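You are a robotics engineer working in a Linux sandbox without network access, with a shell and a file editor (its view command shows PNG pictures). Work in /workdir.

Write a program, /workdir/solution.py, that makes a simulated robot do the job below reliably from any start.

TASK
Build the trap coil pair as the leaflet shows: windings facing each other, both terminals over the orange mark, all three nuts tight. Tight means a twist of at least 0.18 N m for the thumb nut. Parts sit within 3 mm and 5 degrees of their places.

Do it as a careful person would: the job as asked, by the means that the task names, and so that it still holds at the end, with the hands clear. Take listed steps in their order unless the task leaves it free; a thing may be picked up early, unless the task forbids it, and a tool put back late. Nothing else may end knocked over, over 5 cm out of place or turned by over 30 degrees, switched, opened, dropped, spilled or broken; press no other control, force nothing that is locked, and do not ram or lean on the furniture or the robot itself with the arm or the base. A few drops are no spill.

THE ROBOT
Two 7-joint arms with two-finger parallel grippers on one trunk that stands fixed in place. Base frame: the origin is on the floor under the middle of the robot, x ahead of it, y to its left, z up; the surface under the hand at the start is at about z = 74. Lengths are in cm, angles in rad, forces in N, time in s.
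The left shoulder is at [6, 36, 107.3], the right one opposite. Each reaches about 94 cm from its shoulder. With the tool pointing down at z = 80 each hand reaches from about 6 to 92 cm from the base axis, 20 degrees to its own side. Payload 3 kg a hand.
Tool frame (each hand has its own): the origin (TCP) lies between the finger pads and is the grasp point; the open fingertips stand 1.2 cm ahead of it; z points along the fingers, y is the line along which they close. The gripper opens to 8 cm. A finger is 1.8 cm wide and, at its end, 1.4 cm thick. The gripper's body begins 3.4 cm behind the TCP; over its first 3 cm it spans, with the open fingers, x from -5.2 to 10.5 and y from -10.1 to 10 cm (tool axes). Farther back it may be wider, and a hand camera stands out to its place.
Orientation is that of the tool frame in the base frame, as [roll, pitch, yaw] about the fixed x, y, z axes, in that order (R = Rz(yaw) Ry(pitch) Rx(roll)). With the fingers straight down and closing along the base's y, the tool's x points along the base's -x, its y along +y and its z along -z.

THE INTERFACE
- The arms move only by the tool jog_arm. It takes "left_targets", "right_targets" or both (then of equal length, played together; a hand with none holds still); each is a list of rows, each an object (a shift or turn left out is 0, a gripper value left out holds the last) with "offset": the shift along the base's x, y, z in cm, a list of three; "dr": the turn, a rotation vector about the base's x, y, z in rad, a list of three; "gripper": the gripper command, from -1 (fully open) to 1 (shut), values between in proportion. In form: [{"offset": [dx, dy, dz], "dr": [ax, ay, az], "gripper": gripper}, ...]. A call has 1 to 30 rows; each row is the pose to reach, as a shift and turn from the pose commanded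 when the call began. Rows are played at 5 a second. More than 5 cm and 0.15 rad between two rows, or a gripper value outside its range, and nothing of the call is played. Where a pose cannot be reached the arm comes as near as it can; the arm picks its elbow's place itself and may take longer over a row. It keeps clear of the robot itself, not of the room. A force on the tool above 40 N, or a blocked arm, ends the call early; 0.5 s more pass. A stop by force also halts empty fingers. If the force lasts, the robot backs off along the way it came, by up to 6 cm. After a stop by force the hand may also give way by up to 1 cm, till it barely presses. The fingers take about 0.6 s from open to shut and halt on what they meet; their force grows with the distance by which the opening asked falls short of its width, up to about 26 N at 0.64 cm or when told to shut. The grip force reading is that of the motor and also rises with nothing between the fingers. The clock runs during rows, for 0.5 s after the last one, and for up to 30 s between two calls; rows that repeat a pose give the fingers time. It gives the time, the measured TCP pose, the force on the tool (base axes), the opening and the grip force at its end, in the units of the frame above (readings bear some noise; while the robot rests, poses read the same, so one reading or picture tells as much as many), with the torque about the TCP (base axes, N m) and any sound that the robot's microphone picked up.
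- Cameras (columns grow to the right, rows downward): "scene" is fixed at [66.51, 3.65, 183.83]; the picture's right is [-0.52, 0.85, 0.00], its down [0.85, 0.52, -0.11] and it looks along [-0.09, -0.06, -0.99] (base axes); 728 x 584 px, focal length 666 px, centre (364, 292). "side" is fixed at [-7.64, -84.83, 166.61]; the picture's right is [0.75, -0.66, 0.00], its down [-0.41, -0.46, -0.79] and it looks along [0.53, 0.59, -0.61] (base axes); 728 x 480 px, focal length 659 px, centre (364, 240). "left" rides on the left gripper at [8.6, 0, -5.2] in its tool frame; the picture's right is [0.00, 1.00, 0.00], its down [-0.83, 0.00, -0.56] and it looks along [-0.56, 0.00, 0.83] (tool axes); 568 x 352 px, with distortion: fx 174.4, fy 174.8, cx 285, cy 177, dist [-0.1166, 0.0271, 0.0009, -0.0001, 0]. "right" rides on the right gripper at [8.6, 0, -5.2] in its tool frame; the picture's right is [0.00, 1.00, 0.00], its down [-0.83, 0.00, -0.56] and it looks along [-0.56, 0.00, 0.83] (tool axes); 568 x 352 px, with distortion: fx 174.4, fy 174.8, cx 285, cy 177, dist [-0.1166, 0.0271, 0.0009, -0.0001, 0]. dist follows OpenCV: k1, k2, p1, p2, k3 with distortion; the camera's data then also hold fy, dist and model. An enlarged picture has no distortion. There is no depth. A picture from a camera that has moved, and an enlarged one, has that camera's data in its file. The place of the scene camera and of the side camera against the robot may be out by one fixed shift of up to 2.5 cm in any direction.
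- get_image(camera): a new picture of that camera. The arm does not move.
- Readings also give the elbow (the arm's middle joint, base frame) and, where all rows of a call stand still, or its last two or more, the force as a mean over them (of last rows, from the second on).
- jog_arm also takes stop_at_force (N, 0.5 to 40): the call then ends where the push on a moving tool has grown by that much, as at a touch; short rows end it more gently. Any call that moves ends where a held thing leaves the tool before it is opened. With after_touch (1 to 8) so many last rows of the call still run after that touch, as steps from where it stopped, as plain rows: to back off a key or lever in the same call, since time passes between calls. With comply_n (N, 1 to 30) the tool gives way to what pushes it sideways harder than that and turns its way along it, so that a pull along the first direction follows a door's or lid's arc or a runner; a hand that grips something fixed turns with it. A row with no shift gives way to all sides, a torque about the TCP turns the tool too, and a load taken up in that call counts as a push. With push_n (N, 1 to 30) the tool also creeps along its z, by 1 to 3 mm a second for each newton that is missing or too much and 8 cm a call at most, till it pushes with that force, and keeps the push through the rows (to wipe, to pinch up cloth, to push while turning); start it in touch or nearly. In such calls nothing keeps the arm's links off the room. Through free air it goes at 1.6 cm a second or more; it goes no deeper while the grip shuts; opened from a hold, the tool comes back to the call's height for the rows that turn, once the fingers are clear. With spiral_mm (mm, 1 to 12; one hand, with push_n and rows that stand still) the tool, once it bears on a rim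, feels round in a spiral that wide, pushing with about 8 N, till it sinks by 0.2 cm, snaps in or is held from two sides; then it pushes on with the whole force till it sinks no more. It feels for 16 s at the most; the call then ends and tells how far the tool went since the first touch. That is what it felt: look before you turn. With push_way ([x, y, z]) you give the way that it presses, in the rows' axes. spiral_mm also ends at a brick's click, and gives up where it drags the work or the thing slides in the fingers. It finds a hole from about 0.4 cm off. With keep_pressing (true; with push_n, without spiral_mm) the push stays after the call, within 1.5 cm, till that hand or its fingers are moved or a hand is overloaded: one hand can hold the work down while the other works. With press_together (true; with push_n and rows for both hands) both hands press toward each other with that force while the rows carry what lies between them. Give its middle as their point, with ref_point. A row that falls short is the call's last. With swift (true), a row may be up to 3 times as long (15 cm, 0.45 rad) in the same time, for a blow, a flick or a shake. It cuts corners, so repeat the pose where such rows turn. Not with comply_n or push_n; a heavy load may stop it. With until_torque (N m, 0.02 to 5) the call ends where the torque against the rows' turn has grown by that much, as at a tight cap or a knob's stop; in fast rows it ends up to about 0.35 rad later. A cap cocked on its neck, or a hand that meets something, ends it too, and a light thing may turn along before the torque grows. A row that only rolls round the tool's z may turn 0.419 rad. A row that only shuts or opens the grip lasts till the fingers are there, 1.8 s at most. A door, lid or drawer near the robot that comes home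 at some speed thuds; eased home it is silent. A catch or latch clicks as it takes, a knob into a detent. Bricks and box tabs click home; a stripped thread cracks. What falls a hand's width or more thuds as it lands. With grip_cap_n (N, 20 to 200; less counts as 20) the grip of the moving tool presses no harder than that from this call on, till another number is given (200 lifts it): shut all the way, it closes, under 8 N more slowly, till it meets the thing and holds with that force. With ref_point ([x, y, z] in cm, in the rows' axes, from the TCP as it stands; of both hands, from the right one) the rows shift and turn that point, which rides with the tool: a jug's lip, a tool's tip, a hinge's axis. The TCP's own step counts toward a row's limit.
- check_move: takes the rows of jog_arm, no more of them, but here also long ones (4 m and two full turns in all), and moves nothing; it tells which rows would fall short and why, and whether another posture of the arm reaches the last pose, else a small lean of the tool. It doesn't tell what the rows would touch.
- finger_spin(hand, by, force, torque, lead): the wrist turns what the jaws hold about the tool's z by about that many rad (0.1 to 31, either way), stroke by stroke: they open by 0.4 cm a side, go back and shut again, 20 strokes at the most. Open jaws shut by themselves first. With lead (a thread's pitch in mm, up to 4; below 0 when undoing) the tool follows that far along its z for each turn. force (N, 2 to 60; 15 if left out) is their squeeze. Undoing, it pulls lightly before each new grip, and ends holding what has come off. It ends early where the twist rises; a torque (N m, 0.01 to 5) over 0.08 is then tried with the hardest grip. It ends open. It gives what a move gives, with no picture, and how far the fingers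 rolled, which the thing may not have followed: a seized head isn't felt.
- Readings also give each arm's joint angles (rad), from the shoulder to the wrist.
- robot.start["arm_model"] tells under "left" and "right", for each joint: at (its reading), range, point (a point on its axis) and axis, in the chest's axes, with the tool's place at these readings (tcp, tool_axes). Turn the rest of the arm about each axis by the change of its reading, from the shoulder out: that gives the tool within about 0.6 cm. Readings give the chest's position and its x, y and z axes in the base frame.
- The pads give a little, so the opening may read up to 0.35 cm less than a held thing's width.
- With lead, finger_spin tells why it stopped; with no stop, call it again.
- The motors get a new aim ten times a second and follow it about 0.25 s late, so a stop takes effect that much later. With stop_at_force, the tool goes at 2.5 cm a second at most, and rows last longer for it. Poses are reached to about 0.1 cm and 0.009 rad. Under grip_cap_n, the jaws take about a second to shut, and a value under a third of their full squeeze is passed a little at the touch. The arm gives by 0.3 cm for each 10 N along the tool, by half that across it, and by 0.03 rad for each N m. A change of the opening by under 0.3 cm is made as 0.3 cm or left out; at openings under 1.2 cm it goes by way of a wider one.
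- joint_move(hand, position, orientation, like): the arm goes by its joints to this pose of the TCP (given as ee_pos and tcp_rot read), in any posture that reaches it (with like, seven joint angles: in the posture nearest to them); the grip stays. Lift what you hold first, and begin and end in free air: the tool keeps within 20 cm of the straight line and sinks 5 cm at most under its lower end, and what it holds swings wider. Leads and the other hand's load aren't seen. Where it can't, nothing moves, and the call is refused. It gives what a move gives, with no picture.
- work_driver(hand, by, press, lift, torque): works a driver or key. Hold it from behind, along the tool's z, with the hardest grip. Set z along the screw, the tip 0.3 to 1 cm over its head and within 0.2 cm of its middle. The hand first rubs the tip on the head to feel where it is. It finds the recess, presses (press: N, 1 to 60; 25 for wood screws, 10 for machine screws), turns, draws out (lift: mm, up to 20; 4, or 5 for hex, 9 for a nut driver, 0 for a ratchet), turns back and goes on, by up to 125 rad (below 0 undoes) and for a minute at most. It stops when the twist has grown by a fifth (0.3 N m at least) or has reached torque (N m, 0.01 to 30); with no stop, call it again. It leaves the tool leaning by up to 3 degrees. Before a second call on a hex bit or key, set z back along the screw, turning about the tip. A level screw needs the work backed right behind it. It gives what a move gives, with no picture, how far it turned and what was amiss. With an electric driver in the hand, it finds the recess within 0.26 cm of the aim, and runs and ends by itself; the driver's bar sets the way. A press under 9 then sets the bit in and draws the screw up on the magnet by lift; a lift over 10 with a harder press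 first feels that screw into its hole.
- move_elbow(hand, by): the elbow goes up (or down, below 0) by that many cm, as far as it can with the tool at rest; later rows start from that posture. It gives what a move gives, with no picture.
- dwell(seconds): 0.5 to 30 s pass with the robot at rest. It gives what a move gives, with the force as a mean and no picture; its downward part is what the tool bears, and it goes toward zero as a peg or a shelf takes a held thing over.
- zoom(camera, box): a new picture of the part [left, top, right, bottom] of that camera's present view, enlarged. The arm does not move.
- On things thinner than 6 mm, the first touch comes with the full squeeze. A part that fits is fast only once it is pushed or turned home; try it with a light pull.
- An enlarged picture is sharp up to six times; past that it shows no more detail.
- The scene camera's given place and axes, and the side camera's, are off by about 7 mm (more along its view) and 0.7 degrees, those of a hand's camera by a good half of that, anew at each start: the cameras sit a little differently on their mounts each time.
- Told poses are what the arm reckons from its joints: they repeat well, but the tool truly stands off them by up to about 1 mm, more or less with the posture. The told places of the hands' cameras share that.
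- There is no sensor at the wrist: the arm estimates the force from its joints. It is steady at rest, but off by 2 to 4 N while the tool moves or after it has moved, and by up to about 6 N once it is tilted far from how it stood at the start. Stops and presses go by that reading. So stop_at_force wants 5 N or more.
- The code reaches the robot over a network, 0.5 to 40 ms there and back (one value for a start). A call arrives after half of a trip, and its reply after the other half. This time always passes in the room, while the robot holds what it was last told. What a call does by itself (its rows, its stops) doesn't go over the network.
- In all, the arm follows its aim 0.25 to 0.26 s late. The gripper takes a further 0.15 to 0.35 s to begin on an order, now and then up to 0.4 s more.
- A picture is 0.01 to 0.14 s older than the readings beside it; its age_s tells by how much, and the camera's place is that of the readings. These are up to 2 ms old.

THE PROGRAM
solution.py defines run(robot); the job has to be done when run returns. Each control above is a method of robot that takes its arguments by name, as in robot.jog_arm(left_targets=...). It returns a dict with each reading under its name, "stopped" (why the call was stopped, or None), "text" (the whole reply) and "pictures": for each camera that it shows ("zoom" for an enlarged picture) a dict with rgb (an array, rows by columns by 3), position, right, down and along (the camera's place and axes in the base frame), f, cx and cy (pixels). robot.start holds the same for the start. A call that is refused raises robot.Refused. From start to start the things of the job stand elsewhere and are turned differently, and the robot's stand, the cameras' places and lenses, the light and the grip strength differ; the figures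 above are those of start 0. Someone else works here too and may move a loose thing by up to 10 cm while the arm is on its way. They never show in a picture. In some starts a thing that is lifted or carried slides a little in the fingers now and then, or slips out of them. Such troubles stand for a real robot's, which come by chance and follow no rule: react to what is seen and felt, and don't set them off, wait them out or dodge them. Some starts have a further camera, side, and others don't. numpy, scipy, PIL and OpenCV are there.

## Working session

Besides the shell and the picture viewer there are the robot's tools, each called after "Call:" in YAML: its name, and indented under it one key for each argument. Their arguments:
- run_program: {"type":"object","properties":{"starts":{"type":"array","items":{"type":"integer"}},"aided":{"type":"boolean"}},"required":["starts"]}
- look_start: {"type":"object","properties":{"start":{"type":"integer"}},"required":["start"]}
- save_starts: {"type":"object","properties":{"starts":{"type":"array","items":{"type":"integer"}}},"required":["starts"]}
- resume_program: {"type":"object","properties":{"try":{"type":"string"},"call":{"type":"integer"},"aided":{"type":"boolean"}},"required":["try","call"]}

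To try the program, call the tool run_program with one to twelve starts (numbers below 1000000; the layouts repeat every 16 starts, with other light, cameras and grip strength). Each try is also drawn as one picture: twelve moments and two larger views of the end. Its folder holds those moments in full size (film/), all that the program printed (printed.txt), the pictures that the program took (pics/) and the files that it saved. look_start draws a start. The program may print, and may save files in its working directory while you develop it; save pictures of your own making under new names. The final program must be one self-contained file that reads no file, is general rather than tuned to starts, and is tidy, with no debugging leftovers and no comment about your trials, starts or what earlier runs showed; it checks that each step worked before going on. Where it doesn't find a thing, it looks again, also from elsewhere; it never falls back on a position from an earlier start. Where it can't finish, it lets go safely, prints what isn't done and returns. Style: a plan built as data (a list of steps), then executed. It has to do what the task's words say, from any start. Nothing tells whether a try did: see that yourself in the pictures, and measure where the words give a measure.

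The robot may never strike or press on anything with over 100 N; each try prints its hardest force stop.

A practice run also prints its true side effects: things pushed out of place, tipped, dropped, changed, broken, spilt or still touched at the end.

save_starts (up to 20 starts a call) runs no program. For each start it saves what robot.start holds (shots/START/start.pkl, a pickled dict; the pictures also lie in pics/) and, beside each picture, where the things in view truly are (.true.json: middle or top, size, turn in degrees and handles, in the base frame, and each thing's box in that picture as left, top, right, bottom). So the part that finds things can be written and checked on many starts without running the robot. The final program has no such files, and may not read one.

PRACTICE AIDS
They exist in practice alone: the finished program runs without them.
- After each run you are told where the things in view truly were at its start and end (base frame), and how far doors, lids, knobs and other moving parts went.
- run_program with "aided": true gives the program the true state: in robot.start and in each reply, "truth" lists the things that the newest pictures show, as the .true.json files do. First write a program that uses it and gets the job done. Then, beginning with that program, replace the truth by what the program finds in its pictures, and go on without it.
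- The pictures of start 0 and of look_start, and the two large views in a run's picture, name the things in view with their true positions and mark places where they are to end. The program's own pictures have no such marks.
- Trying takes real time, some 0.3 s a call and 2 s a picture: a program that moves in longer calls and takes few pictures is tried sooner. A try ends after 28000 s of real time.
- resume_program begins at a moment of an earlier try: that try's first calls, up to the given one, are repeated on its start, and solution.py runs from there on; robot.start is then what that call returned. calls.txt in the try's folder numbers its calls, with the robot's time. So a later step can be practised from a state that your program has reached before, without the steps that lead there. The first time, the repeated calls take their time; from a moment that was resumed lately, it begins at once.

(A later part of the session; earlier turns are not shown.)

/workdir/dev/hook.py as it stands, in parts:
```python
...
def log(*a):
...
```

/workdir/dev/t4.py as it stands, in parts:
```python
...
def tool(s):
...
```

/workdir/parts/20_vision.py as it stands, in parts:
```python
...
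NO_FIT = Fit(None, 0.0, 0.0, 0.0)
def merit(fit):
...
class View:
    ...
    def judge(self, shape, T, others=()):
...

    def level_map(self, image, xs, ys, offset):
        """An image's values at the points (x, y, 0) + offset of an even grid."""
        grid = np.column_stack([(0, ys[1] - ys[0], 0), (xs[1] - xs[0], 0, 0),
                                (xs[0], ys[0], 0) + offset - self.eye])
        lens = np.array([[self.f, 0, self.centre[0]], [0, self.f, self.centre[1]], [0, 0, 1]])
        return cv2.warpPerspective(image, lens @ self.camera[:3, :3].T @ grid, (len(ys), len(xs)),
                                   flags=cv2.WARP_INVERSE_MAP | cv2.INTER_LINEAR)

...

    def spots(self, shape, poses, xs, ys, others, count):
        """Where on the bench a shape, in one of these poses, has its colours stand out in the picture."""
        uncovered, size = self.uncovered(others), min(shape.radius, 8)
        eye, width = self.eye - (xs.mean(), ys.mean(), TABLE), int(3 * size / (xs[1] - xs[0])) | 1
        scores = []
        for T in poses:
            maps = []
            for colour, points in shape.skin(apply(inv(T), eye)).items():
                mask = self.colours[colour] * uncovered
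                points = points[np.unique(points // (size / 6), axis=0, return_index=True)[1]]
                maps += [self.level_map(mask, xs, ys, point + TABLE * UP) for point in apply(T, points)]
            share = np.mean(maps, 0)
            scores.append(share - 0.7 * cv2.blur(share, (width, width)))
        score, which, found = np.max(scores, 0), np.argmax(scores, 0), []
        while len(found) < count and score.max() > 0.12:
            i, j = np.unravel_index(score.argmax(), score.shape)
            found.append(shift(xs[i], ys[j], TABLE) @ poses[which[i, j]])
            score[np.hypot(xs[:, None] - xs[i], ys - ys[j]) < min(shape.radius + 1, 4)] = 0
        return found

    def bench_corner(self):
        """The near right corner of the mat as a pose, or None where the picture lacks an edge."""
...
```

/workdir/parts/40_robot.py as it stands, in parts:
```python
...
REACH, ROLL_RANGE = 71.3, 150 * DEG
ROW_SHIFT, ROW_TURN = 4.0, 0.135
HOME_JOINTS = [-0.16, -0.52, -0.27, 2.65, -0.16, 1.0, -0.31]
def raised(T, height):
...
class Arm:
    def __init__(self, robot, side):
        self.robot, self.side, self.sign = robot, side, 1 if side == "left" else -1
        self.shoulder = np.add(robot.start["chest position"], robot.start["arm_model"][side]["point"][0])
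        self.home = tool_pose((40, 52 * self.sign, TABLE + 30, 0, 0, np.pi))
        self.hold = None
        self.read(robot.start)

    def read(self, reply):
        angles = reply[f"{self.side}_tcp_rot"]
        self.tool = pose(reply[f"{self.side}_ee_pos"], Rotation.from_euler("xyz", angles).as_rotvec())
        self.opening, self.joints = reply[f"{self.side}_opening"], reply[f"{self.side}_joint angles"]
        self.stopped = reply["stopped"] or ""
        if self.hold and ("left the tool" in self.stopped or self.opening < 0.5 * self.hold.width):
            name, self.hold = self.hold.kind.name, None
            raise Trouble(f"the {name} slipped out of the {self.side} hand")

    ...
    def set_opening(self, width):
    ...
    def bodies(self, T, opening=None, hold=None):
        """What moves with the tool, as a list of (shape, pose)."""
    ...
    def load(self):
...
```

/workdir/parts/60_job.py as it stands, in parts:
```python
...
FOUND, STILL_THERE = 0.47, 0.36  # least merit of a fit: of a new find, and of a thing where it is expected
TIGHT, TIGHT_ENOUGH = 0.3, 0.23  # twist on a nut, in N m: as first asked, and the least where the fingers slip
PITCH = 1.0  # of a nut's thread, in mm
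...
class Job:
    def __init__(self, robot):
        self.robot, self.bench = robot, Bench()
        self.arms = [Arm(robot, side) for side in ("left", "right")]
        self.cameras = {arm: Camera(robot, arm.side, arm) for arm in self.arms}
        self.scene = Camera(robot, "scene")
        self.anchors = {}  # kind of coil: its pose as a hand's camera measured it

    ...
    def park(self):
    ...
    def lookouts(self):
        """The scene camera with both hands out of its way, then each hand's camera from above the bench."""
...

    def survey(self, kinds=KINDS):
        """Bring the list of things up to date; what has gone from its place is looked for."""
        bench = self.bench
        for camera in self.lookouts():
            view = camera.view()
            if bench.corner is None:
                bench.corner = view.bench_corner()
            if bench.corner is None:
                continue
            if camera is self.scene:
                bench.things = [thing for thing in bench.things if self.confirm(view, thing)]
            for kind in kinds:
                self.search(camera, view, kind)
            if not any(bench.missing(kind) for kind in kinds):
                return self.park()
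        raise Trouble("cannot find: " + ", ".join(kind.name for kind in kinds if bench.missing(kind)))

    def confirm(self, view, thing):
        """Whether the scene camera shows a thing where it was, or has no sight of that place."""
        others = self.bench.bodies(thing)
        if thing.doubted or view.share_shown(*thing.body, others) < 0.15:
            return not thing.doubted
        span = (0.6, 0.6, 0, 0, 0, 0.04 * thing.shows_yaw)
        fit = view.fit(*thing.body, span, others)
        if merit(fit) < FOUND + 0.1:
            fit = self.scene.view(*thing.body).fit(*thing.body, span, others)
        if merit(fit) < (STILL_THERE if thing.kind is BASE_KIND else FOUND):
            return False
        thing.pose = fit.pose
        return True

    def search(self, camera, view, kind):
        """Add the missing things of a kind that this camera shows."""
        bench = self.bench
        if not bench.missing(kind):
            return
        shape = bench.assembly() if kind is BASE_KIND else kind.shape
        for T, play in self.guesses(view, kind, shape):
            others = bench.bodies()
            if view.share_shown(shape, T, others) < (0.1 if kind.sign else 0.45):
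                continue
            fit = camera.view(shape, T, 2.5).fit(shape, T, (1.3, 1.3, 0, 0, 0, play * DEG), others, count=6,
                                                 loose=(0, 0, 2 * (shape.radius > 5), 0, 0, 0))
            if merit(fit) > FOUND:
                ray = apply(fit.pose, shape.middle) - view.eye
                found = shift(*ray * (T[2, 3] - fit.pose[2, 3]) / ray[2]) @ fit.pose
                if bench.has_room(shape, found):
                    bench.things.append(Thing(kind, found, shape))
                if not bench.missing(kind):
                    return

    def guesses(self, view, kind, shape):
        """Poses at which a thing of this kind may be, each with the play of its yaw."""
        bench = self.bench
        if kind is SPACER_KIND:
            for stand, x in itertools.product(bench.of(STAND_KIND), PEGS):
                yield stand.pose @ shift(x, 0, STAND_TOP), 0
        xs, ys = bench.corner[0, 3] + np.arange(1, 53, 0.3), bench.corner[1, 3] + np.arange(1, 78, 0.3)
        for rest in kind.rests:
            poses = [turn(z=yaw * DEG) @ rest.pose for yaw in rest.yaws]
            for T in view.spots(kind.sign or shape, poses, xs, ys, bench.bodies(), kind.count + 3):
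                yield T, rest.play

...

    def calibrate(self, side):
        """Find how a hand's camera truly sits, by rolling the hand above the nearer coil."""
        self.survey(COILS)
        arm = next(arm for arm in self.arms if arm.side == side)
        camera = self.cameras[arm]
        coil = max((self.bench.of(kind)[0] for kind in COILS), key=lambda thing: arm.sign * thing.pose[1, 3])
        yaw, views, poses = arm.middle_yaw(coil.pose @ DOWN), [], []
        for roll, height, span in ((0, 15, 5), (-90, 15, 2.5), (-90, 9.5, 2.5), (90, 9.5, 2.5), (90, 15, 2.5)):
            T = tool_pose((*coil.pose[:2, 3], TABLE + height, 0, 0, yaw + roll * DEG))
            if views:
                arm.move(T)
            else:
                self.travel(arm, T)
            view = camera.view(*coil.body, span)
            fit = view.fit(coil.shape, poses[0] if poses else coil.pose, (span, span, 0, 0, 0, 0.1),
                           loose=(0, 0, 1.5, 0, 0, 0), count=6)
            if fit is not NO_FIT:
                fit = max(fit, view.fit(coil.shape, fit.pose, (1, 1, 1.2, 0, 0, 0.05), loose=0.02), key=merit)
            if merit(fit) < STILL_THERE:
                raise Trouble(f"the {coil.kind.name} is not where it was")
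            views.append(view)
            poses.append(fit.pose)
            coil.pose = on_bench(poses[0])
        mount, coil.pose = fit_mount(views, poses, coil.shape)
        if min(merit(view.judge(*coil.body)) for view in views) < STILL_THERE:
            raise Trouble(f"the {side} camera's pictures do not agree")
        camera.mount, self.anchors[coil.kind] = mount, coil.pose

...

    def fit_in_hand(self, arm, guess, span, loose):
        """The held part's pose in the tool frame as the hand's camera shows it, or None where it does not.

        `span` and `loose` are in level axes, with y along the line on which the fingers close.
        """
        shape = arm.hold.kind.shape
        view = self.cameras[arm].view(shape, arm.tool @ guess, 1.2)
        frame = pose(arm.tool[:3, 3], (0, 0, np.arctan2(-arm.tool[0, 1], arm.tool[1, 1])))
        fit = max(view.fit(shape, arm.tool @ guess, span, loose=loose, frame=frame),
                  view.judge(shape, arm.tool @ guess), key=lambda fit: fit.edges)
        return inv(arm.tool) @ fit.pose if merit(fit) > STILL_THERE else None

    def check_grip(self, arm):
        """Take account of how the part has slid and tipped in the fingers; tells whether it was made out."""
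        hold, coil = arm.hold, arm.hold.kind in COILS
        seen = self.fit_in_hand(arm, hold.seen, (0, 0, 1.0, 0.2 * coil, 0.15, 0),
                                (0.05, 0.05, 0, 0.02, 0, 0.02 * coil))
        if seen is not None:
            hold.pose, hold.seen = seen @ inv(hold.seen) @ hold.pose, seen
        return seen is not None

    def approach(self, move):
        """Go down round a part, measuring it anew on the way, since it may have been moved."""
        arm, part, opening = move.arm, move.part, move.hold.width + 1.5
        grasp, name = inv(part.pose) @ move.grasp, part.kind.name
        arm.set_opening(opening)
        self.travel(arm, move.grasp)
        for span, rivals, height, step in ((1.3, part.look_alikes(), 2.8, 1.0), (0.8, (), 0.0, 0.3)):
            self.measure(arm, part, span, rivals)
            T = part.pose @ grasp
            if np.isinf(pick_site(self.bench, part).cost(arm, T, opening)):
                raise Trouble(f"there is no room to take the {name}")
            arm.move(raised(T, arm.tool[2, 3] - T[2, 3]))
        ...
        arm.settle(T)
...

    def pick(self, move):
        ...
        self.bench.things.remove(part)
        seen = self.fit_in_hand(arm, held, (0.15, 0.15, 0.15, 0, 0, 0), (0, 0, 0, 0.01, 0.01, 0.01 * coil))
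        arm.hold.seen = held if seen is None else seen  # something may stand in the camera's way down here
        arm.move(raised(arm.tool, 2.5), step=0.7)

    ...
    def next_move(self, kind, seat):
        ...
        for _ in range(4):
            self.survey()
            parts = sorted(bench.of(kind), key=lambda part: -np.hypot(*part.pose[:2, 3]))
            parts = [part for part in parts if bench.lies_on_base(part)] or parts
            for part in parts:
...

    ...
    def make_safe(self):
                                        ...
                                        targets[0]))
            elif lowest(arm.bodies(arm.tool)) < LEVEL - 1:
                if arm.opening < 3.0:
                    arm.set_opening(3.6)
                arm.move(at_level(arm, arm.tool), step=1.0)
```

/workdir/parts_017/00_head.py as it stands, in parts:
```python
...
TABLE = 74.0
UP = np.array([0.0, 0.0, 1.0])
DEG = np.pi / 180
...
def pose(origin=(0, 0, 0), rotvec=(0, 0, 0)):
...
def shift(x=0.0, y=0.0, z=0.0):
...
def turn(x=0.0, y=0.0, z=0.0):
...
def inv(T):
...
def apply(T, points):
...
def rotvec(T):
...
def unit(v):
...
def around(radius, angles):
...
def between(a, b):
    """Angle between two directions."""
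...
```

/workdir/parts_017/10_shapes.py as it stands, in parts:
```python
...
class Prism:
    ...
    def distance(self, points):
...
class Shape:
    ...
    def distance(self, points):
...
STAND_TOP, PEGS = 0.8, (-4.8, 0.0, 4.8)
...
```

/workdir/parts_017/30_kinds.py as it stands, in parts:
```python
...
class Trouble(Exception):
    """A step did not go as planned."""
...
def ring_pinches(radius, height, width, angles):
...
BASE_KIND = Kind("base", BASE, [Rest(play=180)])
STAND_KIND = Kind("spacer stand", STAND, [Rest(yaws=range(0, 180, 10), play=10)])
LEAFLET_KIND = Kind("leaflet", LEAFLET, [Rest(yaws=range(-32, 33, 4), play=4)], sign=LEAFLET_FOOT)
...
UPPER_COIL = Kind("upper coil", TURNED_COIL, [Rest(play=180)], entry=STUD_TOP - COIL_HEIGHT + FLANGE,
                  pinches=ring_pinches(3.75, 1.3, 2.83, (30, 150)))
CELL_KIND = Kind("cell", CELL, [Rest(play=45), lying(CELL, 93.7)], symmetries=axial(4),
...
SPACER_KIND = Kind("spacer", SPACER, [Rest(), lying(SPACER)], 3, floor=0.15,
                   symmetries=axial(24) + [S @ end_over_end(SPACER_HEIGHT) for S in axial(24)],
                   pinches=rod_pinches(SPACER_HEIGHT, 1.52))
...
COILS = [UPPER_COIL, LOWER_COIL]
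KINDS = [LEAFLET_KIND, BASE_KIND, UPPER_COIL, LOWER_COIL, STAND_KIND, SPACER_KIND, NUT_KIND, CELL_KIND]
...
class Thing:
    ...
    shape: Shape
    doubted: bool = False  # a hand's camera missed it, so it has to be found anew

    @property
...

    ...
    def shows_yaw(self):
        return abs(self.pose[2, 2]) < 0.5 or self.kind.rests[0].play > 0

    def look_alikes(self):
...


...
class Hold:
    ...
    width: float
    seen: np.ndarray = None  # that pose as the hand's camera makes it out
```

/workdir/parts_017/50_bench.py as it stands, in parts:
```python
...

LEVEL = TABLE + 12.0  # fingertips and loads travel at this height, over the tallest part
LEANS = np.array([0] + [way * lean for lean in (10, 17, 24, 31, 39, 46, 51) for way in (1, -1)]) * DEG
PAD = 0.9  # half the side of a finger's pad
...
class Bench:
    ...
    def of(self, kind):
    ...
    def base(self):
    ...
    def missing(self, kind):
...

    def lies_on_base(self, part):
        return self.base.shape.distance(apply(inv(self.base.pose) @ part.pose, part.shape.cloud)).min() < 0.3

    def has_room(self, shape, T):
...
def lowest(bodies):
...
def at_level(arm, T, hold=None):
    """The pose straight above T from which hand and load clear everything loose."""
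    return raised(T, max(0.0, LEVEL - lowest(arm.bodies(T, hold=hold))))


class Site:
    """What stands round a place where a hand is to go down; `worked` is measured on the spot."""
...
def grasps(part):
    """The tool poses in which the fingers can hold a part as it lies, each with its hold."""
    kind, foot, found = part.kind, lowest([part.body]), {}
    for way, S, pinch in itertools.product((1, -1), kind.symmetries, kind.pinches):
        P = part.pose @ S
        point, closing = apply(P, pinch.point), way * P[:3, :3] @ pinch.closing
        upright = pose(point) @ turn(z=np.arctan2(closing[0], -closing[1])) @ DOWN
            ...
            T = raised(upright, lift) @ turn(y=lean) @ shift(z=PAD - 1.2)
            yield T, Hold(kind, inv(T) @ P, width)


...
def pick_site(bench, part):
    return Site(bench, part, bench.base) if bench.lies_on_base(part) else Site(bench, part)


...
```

```bash
cd /workdir; grep "TROUBLE" runs/0{16,17,18,19}*/log.txt | cut -c1-200; python - <<'E'
import glob,re,numpy as np,collections
d=collections.defaultdict(list)
for f in glob.glob('/workdir/runs/01[89]*/log.txt'):
    for l in open(f):
        m=re.search(r'fit \d+_(\w+?)_(assembly|leaflet|upper_coil|lower_coil|spacer_stand|spacer|nut|cell) .* m([\d.]+) ([\d.]+)s',l)
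        if m: d[m[1],m[2]].append((float(m[3]),float(m[4])))
for k in sorted(d):
    a=np.array(d[k]); print(k,len(a),np.percentile(a[:,0],[0,5,50]).round(2),'t',a[:,1].mean().round(2))
E
```

```text
runs/016_start0/log.txt:[422] TROUBLE Trouble('the nut is not where it was') measure < approach < pick < g < mount
runs/016_start0/log.txt:[984] TROUBLE Trouble('the left arm did not reach its pose') move < travel < spin < tighten < act
runs/016_start0/log.txt:[985] TROUBLE Trouble('the left arm did not reach its pose') move < travel < park < lookouts < survey
runs/016_start0/log.txt:[987] TROUBLE Trouble('the left arm did not reach its pose') move < travel < park < lookouts < survey
runs/016_start0/log.txt:[988] TROUBLE Trouble('the left arm did not reach its pose') move < travel < park < lookouts < survey
runs/016_start0/log.txt:[990] TROUBLE Trouble('the left arm did not reach its pose') move < travel < park < lookouts < survey
runs/016_start0/log.txt:[992] TROUBLE Trouble('the left arm did not reach its pose') move < travel < park < lookouts < survey
runs/016_start0/log.txt:[993] TROUBLE Trouble('the left arm did not reach its pose') move < travel < park < lookouts < survey
runs/016_start0/log.txt:[994] TROUBLE Trouble('the left arm did not reach its pose') move < travel < park < act
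runs/016_start1/log.txt:[457] TROUBLE Trouble('neither hand can take the nut') rearrange < g < next_move < mount < act
runs/016_start1/log.txt:[457] TROUBLE Trouble('neither hand can take the nut') rearrange < g < next_move < mount < act
runs/016_start1/log.txt:[457] TROUBLE Trouble('neither hand can take the nut') rearrange < g < next_move < mount < act
runs/016_start1/log.txt:[457] TROUBLE Trouble('neither hand can take the nut') rearrange < g < next_move < mount < act
runs/016_start1/log.txt:[457] TROUBLE Trouble('neither hand can take the nut') rearrange < g < next_move < mount < act
runs/016_start1/log.txt:[457] TROUBLE Trouble('neither hand can take the nut') rearrange < g < next_move < mount < act
runs/016_start1/log.txt:[457] TROUBLE Trouble('neither hand can take the nut') rearrange < g < next_move < mount < act
runs/016_start11/log.txt:[86] TROUBLE Trouble('the lower coil cannot be put in its place as it is held') aim < insert < g < mount < act
runs/016_start11/log.txt:[648] TROUBLE Trouble('the left arm did not reach its pose') move < travel < spin < tighten < act
runs/016_start11/log.txt:[649] TROUBLE Trouble('the left arm did not reach its pose') move < travel < park < lookouts < survey
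runs/016_start11/log.txt:[651] TROUBLE Trouble('the left arm did not reach its pose') move < travel < park < lookouts < survey
runs/016_start11/log.txt:[652] TROUBLE Trouble('the left arm did not reach its pose') move < travel < park < lookouts < survey
runs/016_start11/log.txt:[654] TROUBLE Trouble('the left arm did not reach its pose') move < travel < park < lookouts < survey
runs/016_start11/log.txt:[655] TROUBLE Trouble('the left arm did not reach its pose') move < travel < park < lookouts < survey
runs/016_start11/log.txt:[657] TROUBLE Trouble('the left arm did not reach its pose') move < travel < park < lookouts < survey
runs/016_start11/log.txt:[658] TROUBLE Trouble('the left arm did not reach its pose') move < travel < park < act
runs/016_start12/log.txt:[784] TROUBLE Trouble('the left arm did not reach its pose') move < travel < spin < tighten < act
runs/016_start12/log.txt:[786] TROUBLE Trouble('the left arm did not reach its pose') move < travel < park < lookouts < survey
runs/016_start12/log.txt:[787] TROUBLE Trouble('the left arm did not reach its pose') move < travel < park < lookouts < survey
runs/016_start12/log.txt:[789] TROUBLE Trouble('the left arm did not reach its pose') move < travel < park < lookouts < survey
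runs/016_start12/log.txt:[790] TROUBLE Trouble('the left arm did not reach its pose') move < travel < park < lookouts < survey
runs/016_start12/log.txt:[792] TROUBLE Trouble('the left arm did not reach its pose') move < travel < park < lookouts < survey
runs/016_start12/log.txt:[794] TROUBLE Trouble('the left arm did not reach its pose') move < travel < park < lookouts < survey
runs/016_start12/log.txt:[795] TROUBLE Trouble('the left arm did not reach its pose') move < travel < park < act
runs/016_start13/log.txt:[76] TROUBLE Trouble('the lower coil is not where it was') measure < approach < pick < g < mount
runs/016_start13/log.txt:[362] TROUBLE Trouble('the upper coil cannot be put in its place as it is held') aim < insert < g < mount < act
runs/016_start13/log.txt:[686] TROUBLE Trouble('the right arm did not reach its pose') move < travel < spin < tighten < act
runs/016_start13/log.txt:[695] TROUBLE Trouble('the right arm did not reach its pose') move < travel < park < lookouts < survey
runs/016_start13/log.txt:[702] TROUBLE Trouble('the right arm did not reach its pose') move < travel < park < lookouts < survey
runs/016_start13/log.txt:[709] TROUBLE Trouble('the right arm did not reach its pose') move < travel < park < lookouts < survey
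runs/016_start13/log.txt:[716] TROUBLE Trouble('the right arm did not reach its pose') move < travel < park < lookouts < survey
runs/016_start13/log.txt:[724] TROUBLE Trouble('the right arm did not reach its pose') move < travel < park < lookouts < survey
runs/016_start13/log.txt:[731] TROUBLE Trouble('the right arm did not reach its pose') move < travel < park < lookouts < survey
runs/016_start13/log.txt:[738] TROUBLE Trouble('the right arm did not reach its pose') move < travel < park < act
runs/016_start2/log.txt:[130] TROUBLE Trouble('the cell is not where it was') measure < approach < pick < g < mount
runs/016_start2/log.txt:[618] TROUBLE Trouble('the right arm did not reach its pose') move < travel < spin < tighten < act
runs/016_start2/log.txt:[626] TROUBLE Trouble('the right arm did not reach its pose') move < travel < park < lookouts < survey
runs/016_start2/log.txt:[633] TROUBLE Trouble('the right arm did not reach its pose') move < travel < park < lookouts < survey
runs/016_start2/log.txt:[640] TROUBLE Trouble('the right arm did not reach its pose') move < travel < park < lookouts < survey
runs/016_start2/log.txt:[647] TROUBLE Trouble('the right arm did not reach its pose') move < travel < park < lookouts < survey
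runs/016_start2/log.txt:[654] TROUBLE Trouble('the right arm did not reach its pose') move < travel < park < lookouts < survey
runs/016_start2/log.txt:[661] TROUBLE Trouble('the right arm did not reach its pose') move < travel < park < lookouts < survey
runs/016_start2/log.txt:[668] TROUBLE Trouble('the right arm did not reach its pose') move < travel < park < act
runs/016_start5/log.txt:[313] TROUBLE Trouble('the spacer does not go down') work_down < insert < g < mount < act
runs/016_start5/log.txt:[951] TROUBLE Trouble('the right arm did not reach its pose') move < travel < spin < tighten < act
runs/016_start5/log.txt:[959] TROUBLE Trouble('the right arm did not reach its pose') move < travel < park < lookouts < survey
runs/016_start5/log.txt:[966] TROUBLE Trouble('the right arm did not reach its pose') move < travel < park < lookouts < survey
runs/016_start5/log.txt:[973] TROUBLE Trouble('the right arm did not reach its pose') move < travel < park < lookouts < survey
runs/016_start5/log.txt:[981] TROUBLE Trouble('the right arm did not reach its pose') move < travel < park < lookouts < survey
runs/016_start5/log.txt:[988] TROUBLE Trouble('the right arm did not reach its pose') move < travel < park < lookouts < survey
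runs/016_start5/log.txt:[995] TROUBLE Trouble('the right arm did not reach its pose') move < travel < park < lookouts < survey
runs/016_start5/log.txt:[1002] TROUBLE Trouble('the right arm did not reach its pose') move < travel < park < act
runs/016_start7/log.txt:[1209] TROUBLE Trouble('the right arm did not reach its pose') move < travel < spin < tighten < act
runs/016_start7/log.txt:[1216] TROUBLE Trouble('the right arm did not reach its pose') move < travel < park < lookouts < survey
runs/016_start7/log.txt:[1224] TROUBLE Trouble('the right arm did not reach its pose') move < travel < park < lookouts < survey
runs/016_start7/log.txt:[1231] TROUBLE Trouble('the right arm did not reach its pose') move < travel < park < lookouts < survey
runs/016_start7/log.txt:[1238] TROUBLE Trouble('the right arm did not reach its pose') move < travel < park < lookouts < survey
runs/016_start7/log.txt:[1246] TROUBLE Trouble('the right arm did not reach its pose') move < travel < park < lookouts < survey
runs/016_start7/log.txt:[1253] TROUBLE Trouble('the right arm did not reach its pose') move < travel < park < lookouts < survey
runs/016_start7/log.txt:[1261] TROUBLE Trouble('the right arm did not reach its pose') move < travel < park < act
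runs/017_start0/log.txt:[83] TROUBLE Trouble('the lower coil is not where it was') measure < approach < pick < g < mount
runs/017_start0/log.txt:[340] TROUBLE Trouble('the spacer slipped out of the left hand') read < _rd2 < jog < glide < _gl2
runs/017_start1/log.txt:[151] TROUBLE Trouble('the cell slipped out of the right hand') read < _rd2 < jog < glide < _gl2
runs/017_start13/log.txt:[155] TROUBLE Trouble('the cell slipped out of the left hand') read < _rd2 < jog < glide < _gl2
runs/017_start13/log.txt:[560] TROUBLE Trouble('the nut slipped out of the right hand') read < _rd2 < jog < glide < _gl2
runs/017_start13/log.txt:[591] TROUBLE Trouble('the nut does not sit right in the right hand') pick < g < mount < act
runs/017_start13/log.txt:[606] TROUBLE Trouble('the nut slipped out of the right hand') read < _rd2 < jog < glide < _gl2
runs/017_start5/log.txt:[187] TROUBLE Trouble('the cell finds nothing to rest on') work_down < insert < g < mount < act
runs/017_start5/log.txt:[510] TROUBLE Trouble('the nut finds nothing to rest on') work_down < insert < g < mount < act
runs/017_start5/log.txt:[611] TROUBLE Trouble('the nut is not where it was') measure < approach < pick < g < mount
runs/018_start40/log.txt:[389] TROUBLE Trouble('the nut is not where it was') measure < approach < pick < g < mount
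runs/018_start41/log.txt:[366] TROUBLE Trouble('the upper coil slipped out of the right hand') read < _rd2 < jog < glide < _gl2
runs/018_start41/log.txt:[402] TROUBLE Trouble('the upper coil slipped out of the right hand') read < _rd2 < jog < glide < _gl2
runs/018_start43/log.txt:[24] TROUBLE Trouble('the lower coil is not where it was') calibrate < act
runs/018_start43/log.txt:[48] TROUBLE Trouble('the lower coil is not where it was') calibrate < act
runs/018_start43/log.txt:[72] TROUBLE Trouble('the lower coil is not where it was') calibrate < act
runs/018_start43/log.txt:[89] TROUBLE Trouble('the lower coil is not where it was') calibrate < act
runs/018_start43/log.txt:[115] TROUBLE Trouble('the lower coil is not where it was') calibrate < act
runs/018_start43/log.txt:[131] TROUBLE Trouble('the lower coil is not where it was') calibrate < act
runs/018_start43/log.txt:[150] TROUBLE Trouble('the lower coil is not where it was') calibrate < act
runs/018_start46/log.txt:[362] TROUBLE Trouble('the upper coil slipped out of the right hand') read < _rd2 < jog < glide < _gl2
runs/018_start47/log.txt:[372] TROUBLE Trouble('the upper coil slipped out of the right hand') read < _rd2 < jog < glide < _gl2
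runs/018_start47/log.txt:[400] TROUBLE Trouble('the upper coil slipped out of the right hand') read < _rd2 < jog < glide < _gl2
('calibrate', 'lower_coil') 110 [0.29 0.34 0.7 ] t 0.41
('calibrate', 'upper_coil') 85 [0.58 0.62 0.76] t 0.3
('confirm', 'cell') 1 [0.56 0.56 0.56] t 0.1
('confirm', 'lower_coil') 12 [0.13 0.14 0.31] t 0.24
('confirm', 'nut') 30 [0.3  0.3  0.44] t 0.05
('fit_in_hand', 'cell') 20 [0.33 0.34 0.78] t 0.08
('fit_in_hand', 'lower_coil') 20 [0.62 0.67 0.71] t 0.26
('fit_in_hand', 'nut') 60 [0.7  0.76 0.84] t 0.05
('fit_in_hand', 'spacer') 60 [0.43 0.56 0.87] t 0.01
('fit_in_hand', 'upper_coil') 117 [0.59 0.62 0.69] t 0.24
('height_over_seat', 'assembly') 139 [0.54 0.57 0.66] t 0.92
('height_over_seat', 'cell') 9 [0.78 0.78 0.82] t 0.1
('height_over_seat', 'lower_coil') 9 [0.58 0.6  0.64] t 0.21
('height_over_seat', 'nut') 85 [0.74 0.81 0.86] t 0.06
('height_over_seat', 'spacer') 27 [0.72 0.74 0.87] t 0.1
('height_over_seat', 'upper_coil') 9 [0.72 0.72 0.74] t 0.21
('measure', 'assembly') 81 [0.49 0.55 0.66] t 0.91
('measure', 'cell') 18 [0.68 0.7  0.78] t 0.18
('measure', 'lower_coil') 27 [0.61 0.61 0.7 ] t 0.43
('measure', 'nut') 112 [0.11 0.25 0.46] t 0.14
('measure', 'spacer') 54 [0.66 0.72 0.94] t 0.1
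('measure', 'upper_coil') 102 [0.55 0.63 0.74] t 0.35
('search', 'assembly') 21 [0.1  0.1  0.59] t 0.43
('search', 'cell') 13 [0.56 0.57 0.65] t 0.34
('search', 'leaflet') 13 [0.7  0.71 0.76] t 0.21
('search', 'lower_coil') 46 [0.67 0.7  0.8 ] t 0.84
('search', 'nut') 57 [0.02 0.03 0.85] t 0.14
('search', 'spacer') 39 [0.77 0.79 0.93] t 0.1
('search', 'spacer_stand') 13 [0.67 0.71 0.76] t 0.38
('search', 'upper_coil') 61 [0.71 0.77 0.85] t 0.6
```

```bash
cd /workdir; cp -r parts parts_018; grep " op " runs/018_start47/log.txt | cut -c1-220 | awk '{for(i=1;i<=NF;i++) if($i=="op") print $(i+1),$(i+2)}' | tr '\n' ';' | cut -c1-1500; echo; ls runs/018_start47/pics | head -12; ls runs/018_start47/pics | wc -l; du -sh runs; df -h /workdir | tail -1
```

```text
4.0 ;4.0 ;4.0 ;2.53 ;2.51 ;2.49 ;2.51 stopped;3.6 ;3.91 ;3.91 ;3.91 ;2.38 ;2.38 ;2.39 stopped;3.49 ;3.0 ;3.0 ;3.0 ;1.53 ;1.5 ;1.48 ;1.48 stopped;2.59 ;3.0 ;3.0 ;3.0 ;1.55 ;1.54 ;1.54 ;1.54 stopped;2.65 ;3.04 ;3.04 ;3.04 ;1.55 ;1.55 ;1.55 ;1.55 stopped;2.65 ;4.3 ;4.3 ;4.3 ;2.83 ;0.0 stopped;4.3 ;4.3 ;4.3 ;2.81 ;0.0 stopped;3.6 ;4.3 ;4.3 ;4.3 ;2.83 ;2.8 ;2.8 stopped;3.91 ;3.91 ;3.91 ;3.91 ;2.49 ;2.49 ;2.48 stopped;3.58 ;3.98 ;3.98 ;3.98 ;2.53 ;2.53 ;2.53 stopped;3.64 ;4.05 ;4.05 ;4.05 ;2.53 ;2.53 ;2.53 stopped;3.64 ;4.05 ;4.05 ;3.98 ['fingers;3.93 ['fingers;3.93 ['fingers;3.88 ['fingers;3.91 ['fingers;3.93 ['fingers;3.88 ['fingers;3.93 ['fingers;3.93 ['fingers;3.88 ['fingers;3.99 ['fingers;3.98 ['fingers;3.98 ;4.0 ['fingers;3.91 ['fingers;3.91 ;3.91 ['fingers;3.91 ['fingers;3.91 ;3.92 ['fingers;3.88 the;4.05 ;4.05 ;3.93 ['fingers;3.92 ['fingers;3.88 ['fingers;3.92 ['fingers;3.93 ['fingers;3.86 ['fingers;3.93 ['fingers;4.0 ['fingers;3.86 ['fingers;3.93 ['fingers;3.98 the;3.93 ['fingers;3.89 the;3.92 ['fingers;3.92 ;3.92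 ;3.88 ['fingers;3.93 ['fingers;3.93 ['fingers;3.88 ['fingers;3.93 ['fingers;3.93 ['fingers;3.88 ['fingers;3.91 ['fingers;3.92 ['fingers;3.86 ['fingers;4.0 ['fingers;3.99 the;3.98 the;3.99 ['fingers;

000_left.json
000_left.png
000_right.json
000_right.png
000_scene.json
000_scene.png
000_side.json
000_side.png
004_zoom.json
004_zoom.png
005_zoom.json
005_zoom.png
298
5.6G	runs
/dev/vda        252G  7.2G   75G   9% /
```

```bash
cd /workdir; grep " op " runs/018_start47/log.txt | sed -n '2,14p;40,52p' | cut -c1-250; grep -h "grasp_force\|grip force" runs/018_start47/calls.txt | head -3; head -30 runs/018_start47/calls.txt | cut -c1-160
```

```text
[97]    l 12 {'stop_at_force': 12} [45.28, 18.21, 78.68] [3.14, -0.178, 1.215] F [-0.2, -0.5, 0.0] Tz 0.07 op 4.0    
[102]    l 13 {'stop_at_force': 12} [45.35, 18.24, 75.98] [-3.138, -0.171, 1.215] F [0.0, -1.3, 1.0] Tz -0.03 op 4.0    
[103]    l 2  [45.33, 18.23, 75.98] [3.142, -0.171, 1.211] F [-1.2, -1.6, 1.0] Tz -0.13 op 2.53    
[118]    l 5 {'stop_at_force': 10} [58.62, -4.56, 86.85] [3.122, -0.165, 0.064] F [0.5, 0.0, -3.8] Tz -0.14 op 2.51    
[122]    l 16 {'stop_at_force': 7} [58.65, -4.55, 81.86] [3.123, -0.166, 0.067] F [-0.4, -0.9, -3.6] Tz -0.01 op 2.49    
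[125]    l 16 {'stop_at_force': 7} [58.66, -4.58, 77.51] [3.125, -0.166, 0.058] F [-0.2, -0.7, -1.4] Tz 0.08 op 2.51 stopped in row 14 (left hand): the force on the tool changed by as much as    
[127]    l 2  [58.66, -4.58, 77.51] [3.125, -0.166, 0.058] F [-1.2, 0.9, 1.7] Tz -0.02 op 3.6    
[142]    l 2  [40.05, 51.98, 104.05] [-3.136, 0.004, 3.138] F [-0.4, -0.1, -0.8] Tz -0.06 op 3.91    
[151]    l 9 {'stop_at_force': 12} [39.79, -3.88, 82.01] [3.142, 0.176, 1.569] F [0.3, -0.2, -0.4] Tz -0.06 op 3.91    
[156]    l 13 {'stop_at_force': 12} [39.7, -3.79, 79.19] [3.142, 0.176, 1.569] F [-0.2, -0.3, -0.1] Tz 0.0 op 3.91    
[159]    l 2  [39.73, -3.81, 79.18] [-3.14, 0.176, 1.569] F [0.7, -0.3, 0.3] Tz -0.01 op 2.38    
[174]    l 13 {'stop_at_force': 10} [59.08, -8.17, 81.26] [3.141, 0.175, 0.992] F [1.0, -0.8, -0.8] Tz 0.09 op 2.38    
[179]    l 8 {'stop_at_force': 7} [59.1, -8.16, 80.08] [-3.14, 0.175, 0.991] F [0.7, 0.7, 2.2] Tz -0.01 op 2.39 stopped in row 7 (left hand): the force on the tool changed by as much as w   
[349]    r 2  [40.02, -52.0, 104.01] [3.142, -0.003, 3.14] F [-0.6, -0.3, -0.2] Tz 0.08 op 4.3    
[359]    r 12 {'stop_at_force': 12} [54.95, -30.46, 78.39] [-3.138, -0.004, -2.465] F [-0.4, -0.2, 0.4] Tz 0.08 op 4.3    
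[364]    r 13 {'stop_at_force': 12} [54.94, -30.47, 75.61] [3.14, 0.004, -2.464] F [-2.2, 0.1, -0.1] Tz 0.21 op 4.3    
[366]    r 2  [54.93, -30.47, 75.61] [3.138, 0.004, -2.464] F [-2.3, 0.4, 0.8] Tz 0.31 op 2.83    
[370]    r 7  [54.93, -30.45, 87.68] [3.138, 0.002, -2.465] F [-1.7, -1.3, -2.0] Tz 0.09 op 0.0 stopped in row 7 (right hand): the held thing left the tool; the commanded    
[378]    r 2  [39.94, -51.96, 104.0] [-3.14, -0.002, -3.14] F [0.0, -0.4, -0.8] Tz 0.04 op 4.3    
[388]    r 12 {'stop_at_force': 12} [55.89, -31.73, 78.41] [-3.141, 0.003, -2.496] F [-1.2, -0.4, -1.1] Tz 0.08 op 4.3    
[393]    r 13 {'stop_at_force': 12} [55.9, -31.64, 75.6] [-3.142, 0.004, -2.487] F [-1.7, -0.4, -0.3] Tz 0.12 op 4.3    
[394]    r 2  [55.87, -31.63, 75.59] [3.136, -0.002, -2.487] F [-0.9, -1.3, -1.0] Tz 0.18 op 2.81    
[398]    r 7  [55.9, -31.61, 84.96] [3.142, -0.002, -2.487] F [-0.9, -0.6, 0.5] Tz 0.07 op 0.0 stopped in row 4 (right hand): the held thing left the tool; the commanded    
[401]    r 2  [55.93, -31.64, 84.93] [3.142, -0.003, -2.487] F [-1.4, -0.9, -1.0] Tz -0.05 op 3.6    
[409]    r 2  [39.94, -51.97, 103.98] [-3.139, 0.004, -3.138] F [0.1, -0.1, -1.0] Tz 0.01 op 4.3    
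[418]    r 12 {'stop_at_force': 12} [56.48, -32.16, 78.42] [-3.141, 0.006, -2.512] F [0.5, -0.7, -0.5] Tz 0.1 op 4.3    
1 3.2 s jog_arm
2 5.9 s jog_arm
3 6.0 s zoom
4 6.2 s zoom
5 6.9 s zoom
6 11.0 s jog_arm
7 11.0 s zoom
8 14.8 s jog_arm
9 14.9 s zoom
10 16.8 s jog_arm
11 16.8 s zoom
12 20.9 s jog_arm
13 24.4 s jog_arm
14 24.4 s zoom
15 26.5 s jog_arm
16 26.5 s zoom
17 30.9 s jog_arm
18 32.6 s joint_move
19 32.6 s zoom
20 35.6 s jog_arm
21 35.6 s zoom
22 39.4 s jog_arm
23 39.5 s zoom
24 41.3 s jog_arm
25 41.3 s zoom
26 45.2 s jog_arm
27 48.8 s jog_arm
28 48.8 s zoom
29 50.8 s jog_arm
30 50.9 s zoom
```

```bash
cd /workdir; grep " op " runs/019_start47/log.txt | awk '{for(i=1;i<=NF;i++) if($i=="op") print $(i+1),$(i+2)}' | tr '\n' ';' | cut -c1-900
```

```text
5.31 0.1;5.31 0.1;5.31 0.0;3.86 21.8;0.0 13.6;4.34 0.0;4.34 0.1;4.34 0.2;2.83 21.7;2.81 21.4;2.81 22.3;3.92 0.0;5.32 0.1;5.32 0.1;5.32 0.1;3.84 21.9;3.84 21.7;3.84 21.6;4.93 0.0;4.33 0.1;4.33 0.0;4.33 0.0;2.83 21.9;2.83 22.4;2.83 21.9;3.93 0.1;5.33 0.0;5.33 0.1;5.33 0.1;3.86 22.1;3.84 21.7;3.84 21.3;4.94 0.0;
```

```bash
cd /workdir; python - <<'E'
import re
def sub(f, old, new, n=1):
    s=open(f).read(); assert s.count(old)==n, (f, old, s.count(old)); open(f,'w').write(s.replace(old,new))
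V,K,R,B,J='parts/20_vision.py','parts/30_kinds.py','parts/40_robot.py','parts/50_bench.py','parts/60_job.py'

# ---- vision
sub(V,'''    def level_map(self''','''    def fit_askew(self, shape, T, span):
        """The best fit of a shape near T that may also be tilted and at another height."""
        middle, loose = pose(apply(T, shape.middle)), (2, 2, 4, 0.4, 0.4, 0.2)
        fit = max((self.fit(shape, middle @ turn(*tilt) @ inv(middle) @ T, span, loose=loose, count=2)
                   for tilt in [(0, 0), *around(22 * DEG, np.arange(6) * 60 * DEG)]), key=merit)
        for _ in range(0 if fit is NO_FIT else 2):
            fit = max(fit, self.fit(shape, fit.pose, (0.4, 0.4, 0, 0.2, 0.2, 0.1), loose=loose), key=merit)
        return fit

    def level_map(self''')
sub(V,'''    def spots(self, shape, poses, xs, ys, others, count):
        """Where on the bench a shape, in one of these poses, has its colours stand out in the picture."""
        uncovered, size = self.uncovered(others), min(shape.radius, 8)
''','''    def changed(self, before):
        """A mask of the pixels that differ from those of an earlier view of the same camera."""
        change = cv2.GaussianBlur(self.light - before.light, (0, 0), 1.0)
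        change = np.linalg.norm(change - np.median(change, (0, 1)), axis=2)
        return cv2.dilate((change > max(0.1, 5 * np.median(change))).astype(np.float32), np.ones((5, 5)))

    def spots(self, shape, poses, xs, ys, free, count):
        """Where on the bench a shape, in one of these poses, has its colours stand out in the `free` pixels."""
        size = min(shape.radius, 8)
''')
sub(V,'mask = self.colours[colour] * uncovered','mask = self.colours[colour] * free')

# ---- kinds
sub(K,'pinches=ring_pinches(3.75, 1.3, 2.83, (30, 150)))','pinches=ring_pinches(3.75, 1.15, 2.83, (30, 150)) + ring_pinches(4.3, 1.15, 3.84, (270,)))')
sub(K,'''    doubted: bool = False  # a hand's camera missed it, so it has to be found anew
''','''    askew: bool = False  # it has fallen on something, so its tilt and height have to be measured too
    doubted: bool = False  # a hand's camera missed it, so it has to be found anew
''')
sub(K,'''        return abs(self.pose[2, 2]) < 0.5 or self.kind.rests[0].play > 0
''','''        return abs(self.pose[2, 2]) < 0.95 or self.kind.rests[0].play > 0

    def tilt(self):
        """The turn about its middle by which it lies off the nearest of its rests."""
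        axis, middle = self.pose[:3, 2], pose(apply(self.pose, self.shape.middle))
        angle = min((between(axis, UP) - between(rest.pose[:3, 2], UP) for rest in self.kind.rests), key=abs)
        return middle @ pose(rotvec=angle * unit(np.cross(UP, axis))) @ inv(middle)

    def relocate(self, T):
        """Take a new pose, less the turn about its own axis if it is round."""
        self.pose = T @ turn(z=0 if self.kind.rests[0].play or not self.askew else -rotvec(inv(self.pose) @ T)[2])
''')
sub(K,'''    seen: np.ndarray = None  # that pose as the hand's camera makes it out
''','')

# ---- robot
sub(R,'''        self.hold = None
        self.read(robot.start)''','''        self.hold, self.level = None, LEVEL
        self.read(robot.start)''')
sub(R,'''        self.stopped = reply["stopped"] or ""''','''        self.squeeze, self.stopped = reply[f"{self.side}_grasp_force"], reply["stopped"] or ""''')
sub(R,'''ROW_SHIFT, ROW_TURN''','''LEVEL = TABLE + 12.0  # fingertips and loads travel at this height, over the tallest part
ROW_SHIFT, ROW_TURN''')

# ---- bench
sub(B,'''LEVEL = TABLE + 12.0  # fingertips and loads travel at this height, over the tallest part
''','')
sub(B,'''    def lies_on_base(self, part):
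        return self.base.shape.distance(apply(inv(self.base.pose) @ part.pose, part.shape.cloud)).min() < 0.3
''','''    def touching(self, part):
        """The things that a part lies on or against."""
        points = apply(part.pose, part.shape.cloud)
        return [thing for thing in self.things if thing is not part and not (
            thing.kind is STAND_KIND and part.pose[2, 2] > 0.99)
            and thing.shape.distance(apply(inv(thing.pose), points)).min() < 0.3 + part.askew]

    def level(self):
        """The height at which the hands clear everything loose."""
        return max([LEVEL] + [apply(thing.pose, thing.shape.cloud)[:, 2].max() + 3
                              for thing in self.things if thing.askew])

    def knows(self, kind, T, eye):
        """Whether a known part of this kind lies on the line of sight to one at this pose."""
        known = [thing.pose for thing in self.of(kind)] + [
            base.pose @ S for base in self.of(BASE_KIND) for seated, S in self.seated.values() if seated is kind]
        sight = apply(T, kind.shape.middle) - eye
        return any(between(apply(P, kind.shape.middle) - eye, sight) * np.linalg.norm(sight) < 0.8 for P in known)
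''')
sub(B,'''    return raised(T, max(0.0, LEVEL - lowest(arm.bodies(T, hold=hold))))''',
'''    droop = 0.2 * hold.kind.shape.radius if hold else 0.0  # a load may slide and tip in the fingers
    return raised(T, max(0.0, arm.level + droop - lowest(arm.bodies(T, hold=hold))))''')
sub(B,'''    kind, foot, found = part.kind, lowest([part.body]), {}
    for way, S, pinch in itertools.product((1, -1), kind.symmetries, kind.pinches):
        P = part.pose @ S
''','''    kind, tilt, found = part.kind, part.tilt(), {}
    foot = lowest([(part.shape, inv(tilt) @ part.pose)])
    for way, S, pinch in itertools.product((1, -1), kind.symmetries, kind.pinches):
        P = inv(tilt) @ part.pose @ S
''')
sub(B,'yield T, Hold(kind, inv(T) @ P, width)','yield tilt @ T, Hold(kind, inv(T) @ P, width)')
sub(B,'''    return Site(bench, part, bench.base) if bench.lies_on_base(part) else Site(bench, part)''',
'''    return Site(bench, part, *bench.touching(part))''')

# ---- job
sub(J,'''TIGHT, TIGHT_ENOUGH''','''CLEAR = 0.55  # with a poorer fit than this, a part may be lying askew
TIGHT, TIGHT_ENOUGH''')
sub(J,'''        self.anchors = {}''','''        self.before = None  # the last scene view in which everything was accounted for
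        self.anchors = {}''')
s=open(J).read()
a,b=s.index('    def survey('),s.index('    def confirm(')
s=s[:a]+'''    def survey(self, kinds=KINDS, needed=KINDS):
        """Bring the list of things up to date; what has gone from its place is looked for."""
        bench = self.bench
        for camera in self.lookouts():
            view = camera.view()
            if bench.corner is None:
                bench.corner = view.bench_corner()
            if bench.corner is None:
                continue
            if camera is self.scene:
                self.review(view, kinds)
            else:
                for kind in kinds:
                    self.search(camera, view, kind)
            if not any(bench.missing(kind) for kind in kinds):
                return self.park()
        lacking = [kind.name for kind in kinds if kind in needed and not bench.of(kind)]
        if lacking:
            raise Trouble("cannot find: " + ", ".join(lacking))

    def review(self, view, kinds):
        """Go through a view of the scene camera for things that have stayed, moved or fallen."""
        bench = self.bench
        unseen = [thing for thing in bench.things if not self.confirm(view, thing)]
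        bench.things = [thing for thing in bench.things if thing not in unseen]
        for kind in kinds:
            self.search(self.scene, view, kind)
        for kind in kinds:
            if bench.missing(kind) and kind.pinches and self.before:
                self.search_fallen(view, kind)
        for thing in unseen:  # what has fallen may merely hide it
            if bench.missing(thing.kind) and not bench.knows(thing.kind, thing.pose, view.eye):
                bench.things += [thing] * self.confirm(view, thing)
        if not any(bench.missing(kind) for kind in KINDS):
            self.before = view
        for arm in self.arms:
            arm.level = bench.level()

'''+s[b:]
a,b=s.index('    def guesses('),s.index('    def calibrate(')
s=s[:a]+'''    def search_fallen(self, view, kind):
        """Add a missing part that lies askew or on top of other things, where the scene has changed."""
        bench, shape = self.bench, kind.shape
        free = np.maximum(view.uncovered(bench.bodies()), view.changed(self.before))
        fits = [self.scene.view(shape, T, 3.0).fit_askew(shape, T, (1.6, 1.6, 0, 0, 0, play * DEG))
                for T, play in self.guesses(view, kind, shape, free)]
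        fits = [fit for fit in fits if merit(fit) > FOUND and not bench.knows(kind, fit.pose, view.eye)]
        if fits:
            bench.things.append(Thing(kind, max(fits, key=merit).pose, shape, askew=True))

    def guesses(self, view, kind, shape, free):
        """Poses at which a thing of this kind may be, each with the play of its yaw."""
        bench = self.bench
        if kind is SPACER_KIND:
            for stand, x in itertools.product(bench.of(STAND_KIND), PEGS):
                yield stand.pose @ shift(x, 0, STAND_TOP), 0
        xs, ys = bench.corner[0, 3] + np.arange(1, 53, 0.3), bench.corner[1, 3] + np.arange(1, 78, 0.3)
        for rest in kind.rests:
            poses = [turn(z=yaw * DEG) @ rest.pose for yaw in rest.yaws]
            for T in view.spots(kind.sign or shape, poses, xs, ys, free, kind.count + 3):
                yield T, rest.play

    def measure(self, arm, thing, span=1.3, rivals=()):
        """Fix a thing's pose with a hand's camera; `rivals` are other poses that it may turn out to have."""
        view = self.cameras[arm].view(*thing.body, span + 0.7 + thing.askew)
        others, poses = self.bench.bodies(thing) + arm.load(), [(thing.pose, 0.1 * thing.shows_yaw), *rivals]
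        fit = max((view.fit(thing.shape, T, (span, span, 0, 0, 0, play), others) for T, play in poses), key=merit)
        if thing.kind.pinches and (thing.askew or merit(fit) < CLEAR):
            free = max((view.fit_askew(thing.shape, T, (span, span, 1.5 * span, 0, 0, play))
                        for T, play in poses), key=merit)
            if merit(free) > max(FOUND, 0 if thing.askew else merit(fit) + 0.12):
                fit, thing.askew = free, True
        if merit(fit) < STILL_THERE:
            thing.doubted = True
            raise Trouble(f"the {thing.kind.name} is not where it was")
        tipped = between(fit.pose[:3, 2], thing.pose[:3, 2])
        thing.relocate(fit.pose)
        if tipped > 0.25:
            raise Trouble(f"the {thing.kind.name} lies otherwise than it seemed")

'''+s[b:]
open(J,'w').write(s)
sub(J,'for T, play in self.guesses(view, kind, shape):','for T, play in self.guesses(view, kind, shape, view.uncovered(bench.bodies())):')
s=open(J).read()
a,b=s.index('    def fit_in_hand('),s.index('    def approach(')
s=s[:a]+'''    def check_grip(self, arm):
        """Take account of how the part has slid and tipped in the fingers; tells whether it was made out."""
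        shape, T, coil = arm.hold.kind.shape, arm.tool @ arm.hold.pose, arm.hold.kind in COILS
        view = self.cameras[arm].view(shape, T, 1.2)
        frame = pose(arm.tool[:3, 3], (0, 0, np.arctan2(-arm.tool[0, 1], arm.tool[1, 1])))  # level, y across the jaws
        fit = view.fit(shape, T, (0, 0, 1.0, 0.2 * coil, 0.15, 0), frame=frame,
                       loose=(0.05, 0.05, 0, 0.02, 0, 0.02 * coil))
        fit = max(fit, view.judge(shape, T), key=lambda fit: fit.edges)
        if merit(fit) > STILL_THERE:
            arm.hold.pose = inv(arm.tool) @ fit.pose
        return merit(fit) > STILL_THERE

'''+s[b:]
open(J,'w').write(s)
sub(J,'''        seen = self.fit_in_hand(arm, held, (0.15, 0.15, 0.15, 0, 0, 0), (0, 0, 0, 0.01, 0.01, 0.01 * coil))
        arm.hold.seen = held if seen is None else seen  # something may stand in the camera's way down here
''','')
sub(J,'''            self.survey()
            parts = sorted''','''            self.survey(needed=[LEAFLET_KIND, BASE_KIND, kind])
            parts = sorted''')
sub(J,'if bench.lies_on_base(part)] or parts','if bench.base in bench.touching(part)] or parts')
sub(J,'''        self.survey()
        home =''','''        self.survey(needed=[LEAFLET_KIND, BASE_KIND])
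        home =''')
sub(J,'''            elif lowest(arm.bodies(arm.tool)) < LEVEL - 1:
                if arm.opening < 3.0:
                    arm.set_opening(3.6)
''','''            elif lowest(arm.bodies(arm.tool)) < arm.level - 1:
                if arm.squeeze > 5:
                    arm.set_opening(arm.opening + 1.1)
''')
E
sed -n '/def search(self, camera/,/def search_fallen/p' parts/60_job.py
```

```text
    def search(self, camera, view, kind):
        """Add the missing things of a kind that this camera shows."""
        bench = self.bench
        if not bench.missing(kind):
            return
        shape = bench.assembly() if kind is BASE_KIND else kind.shape
        for T, play in self.guesses(view, kind, shape, view.uncovered(bench.bodies())):
            others = bench.bodies()
            if view.share_shown(shape, T, others) < (0.1 if kind.sign else 0.45):
                continue
            fit = camera.view(shape, T, 2.5).fit(shape, T, (1.3, 1.3, 0, 0, 0, play * DEG), others, count=6,
                                                 loose=(0, 0, 2 * (shape.radius > 5), 0, 0, 0))
            if merit(fit) > FOUND:
                ray = apply(fit.pose, shape.middle) - view.eye
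                found = shift(*ray * (T[2, 3] - fit.pose[2, 3]) / ray[2]) @ fit.pose
                if bench.has_room(shape, found):
                    bench.things.append(Thing(kind, found, shape))
                if not bench.missing(kind):
                    return

    def search_fallen(self, view, kind):
```

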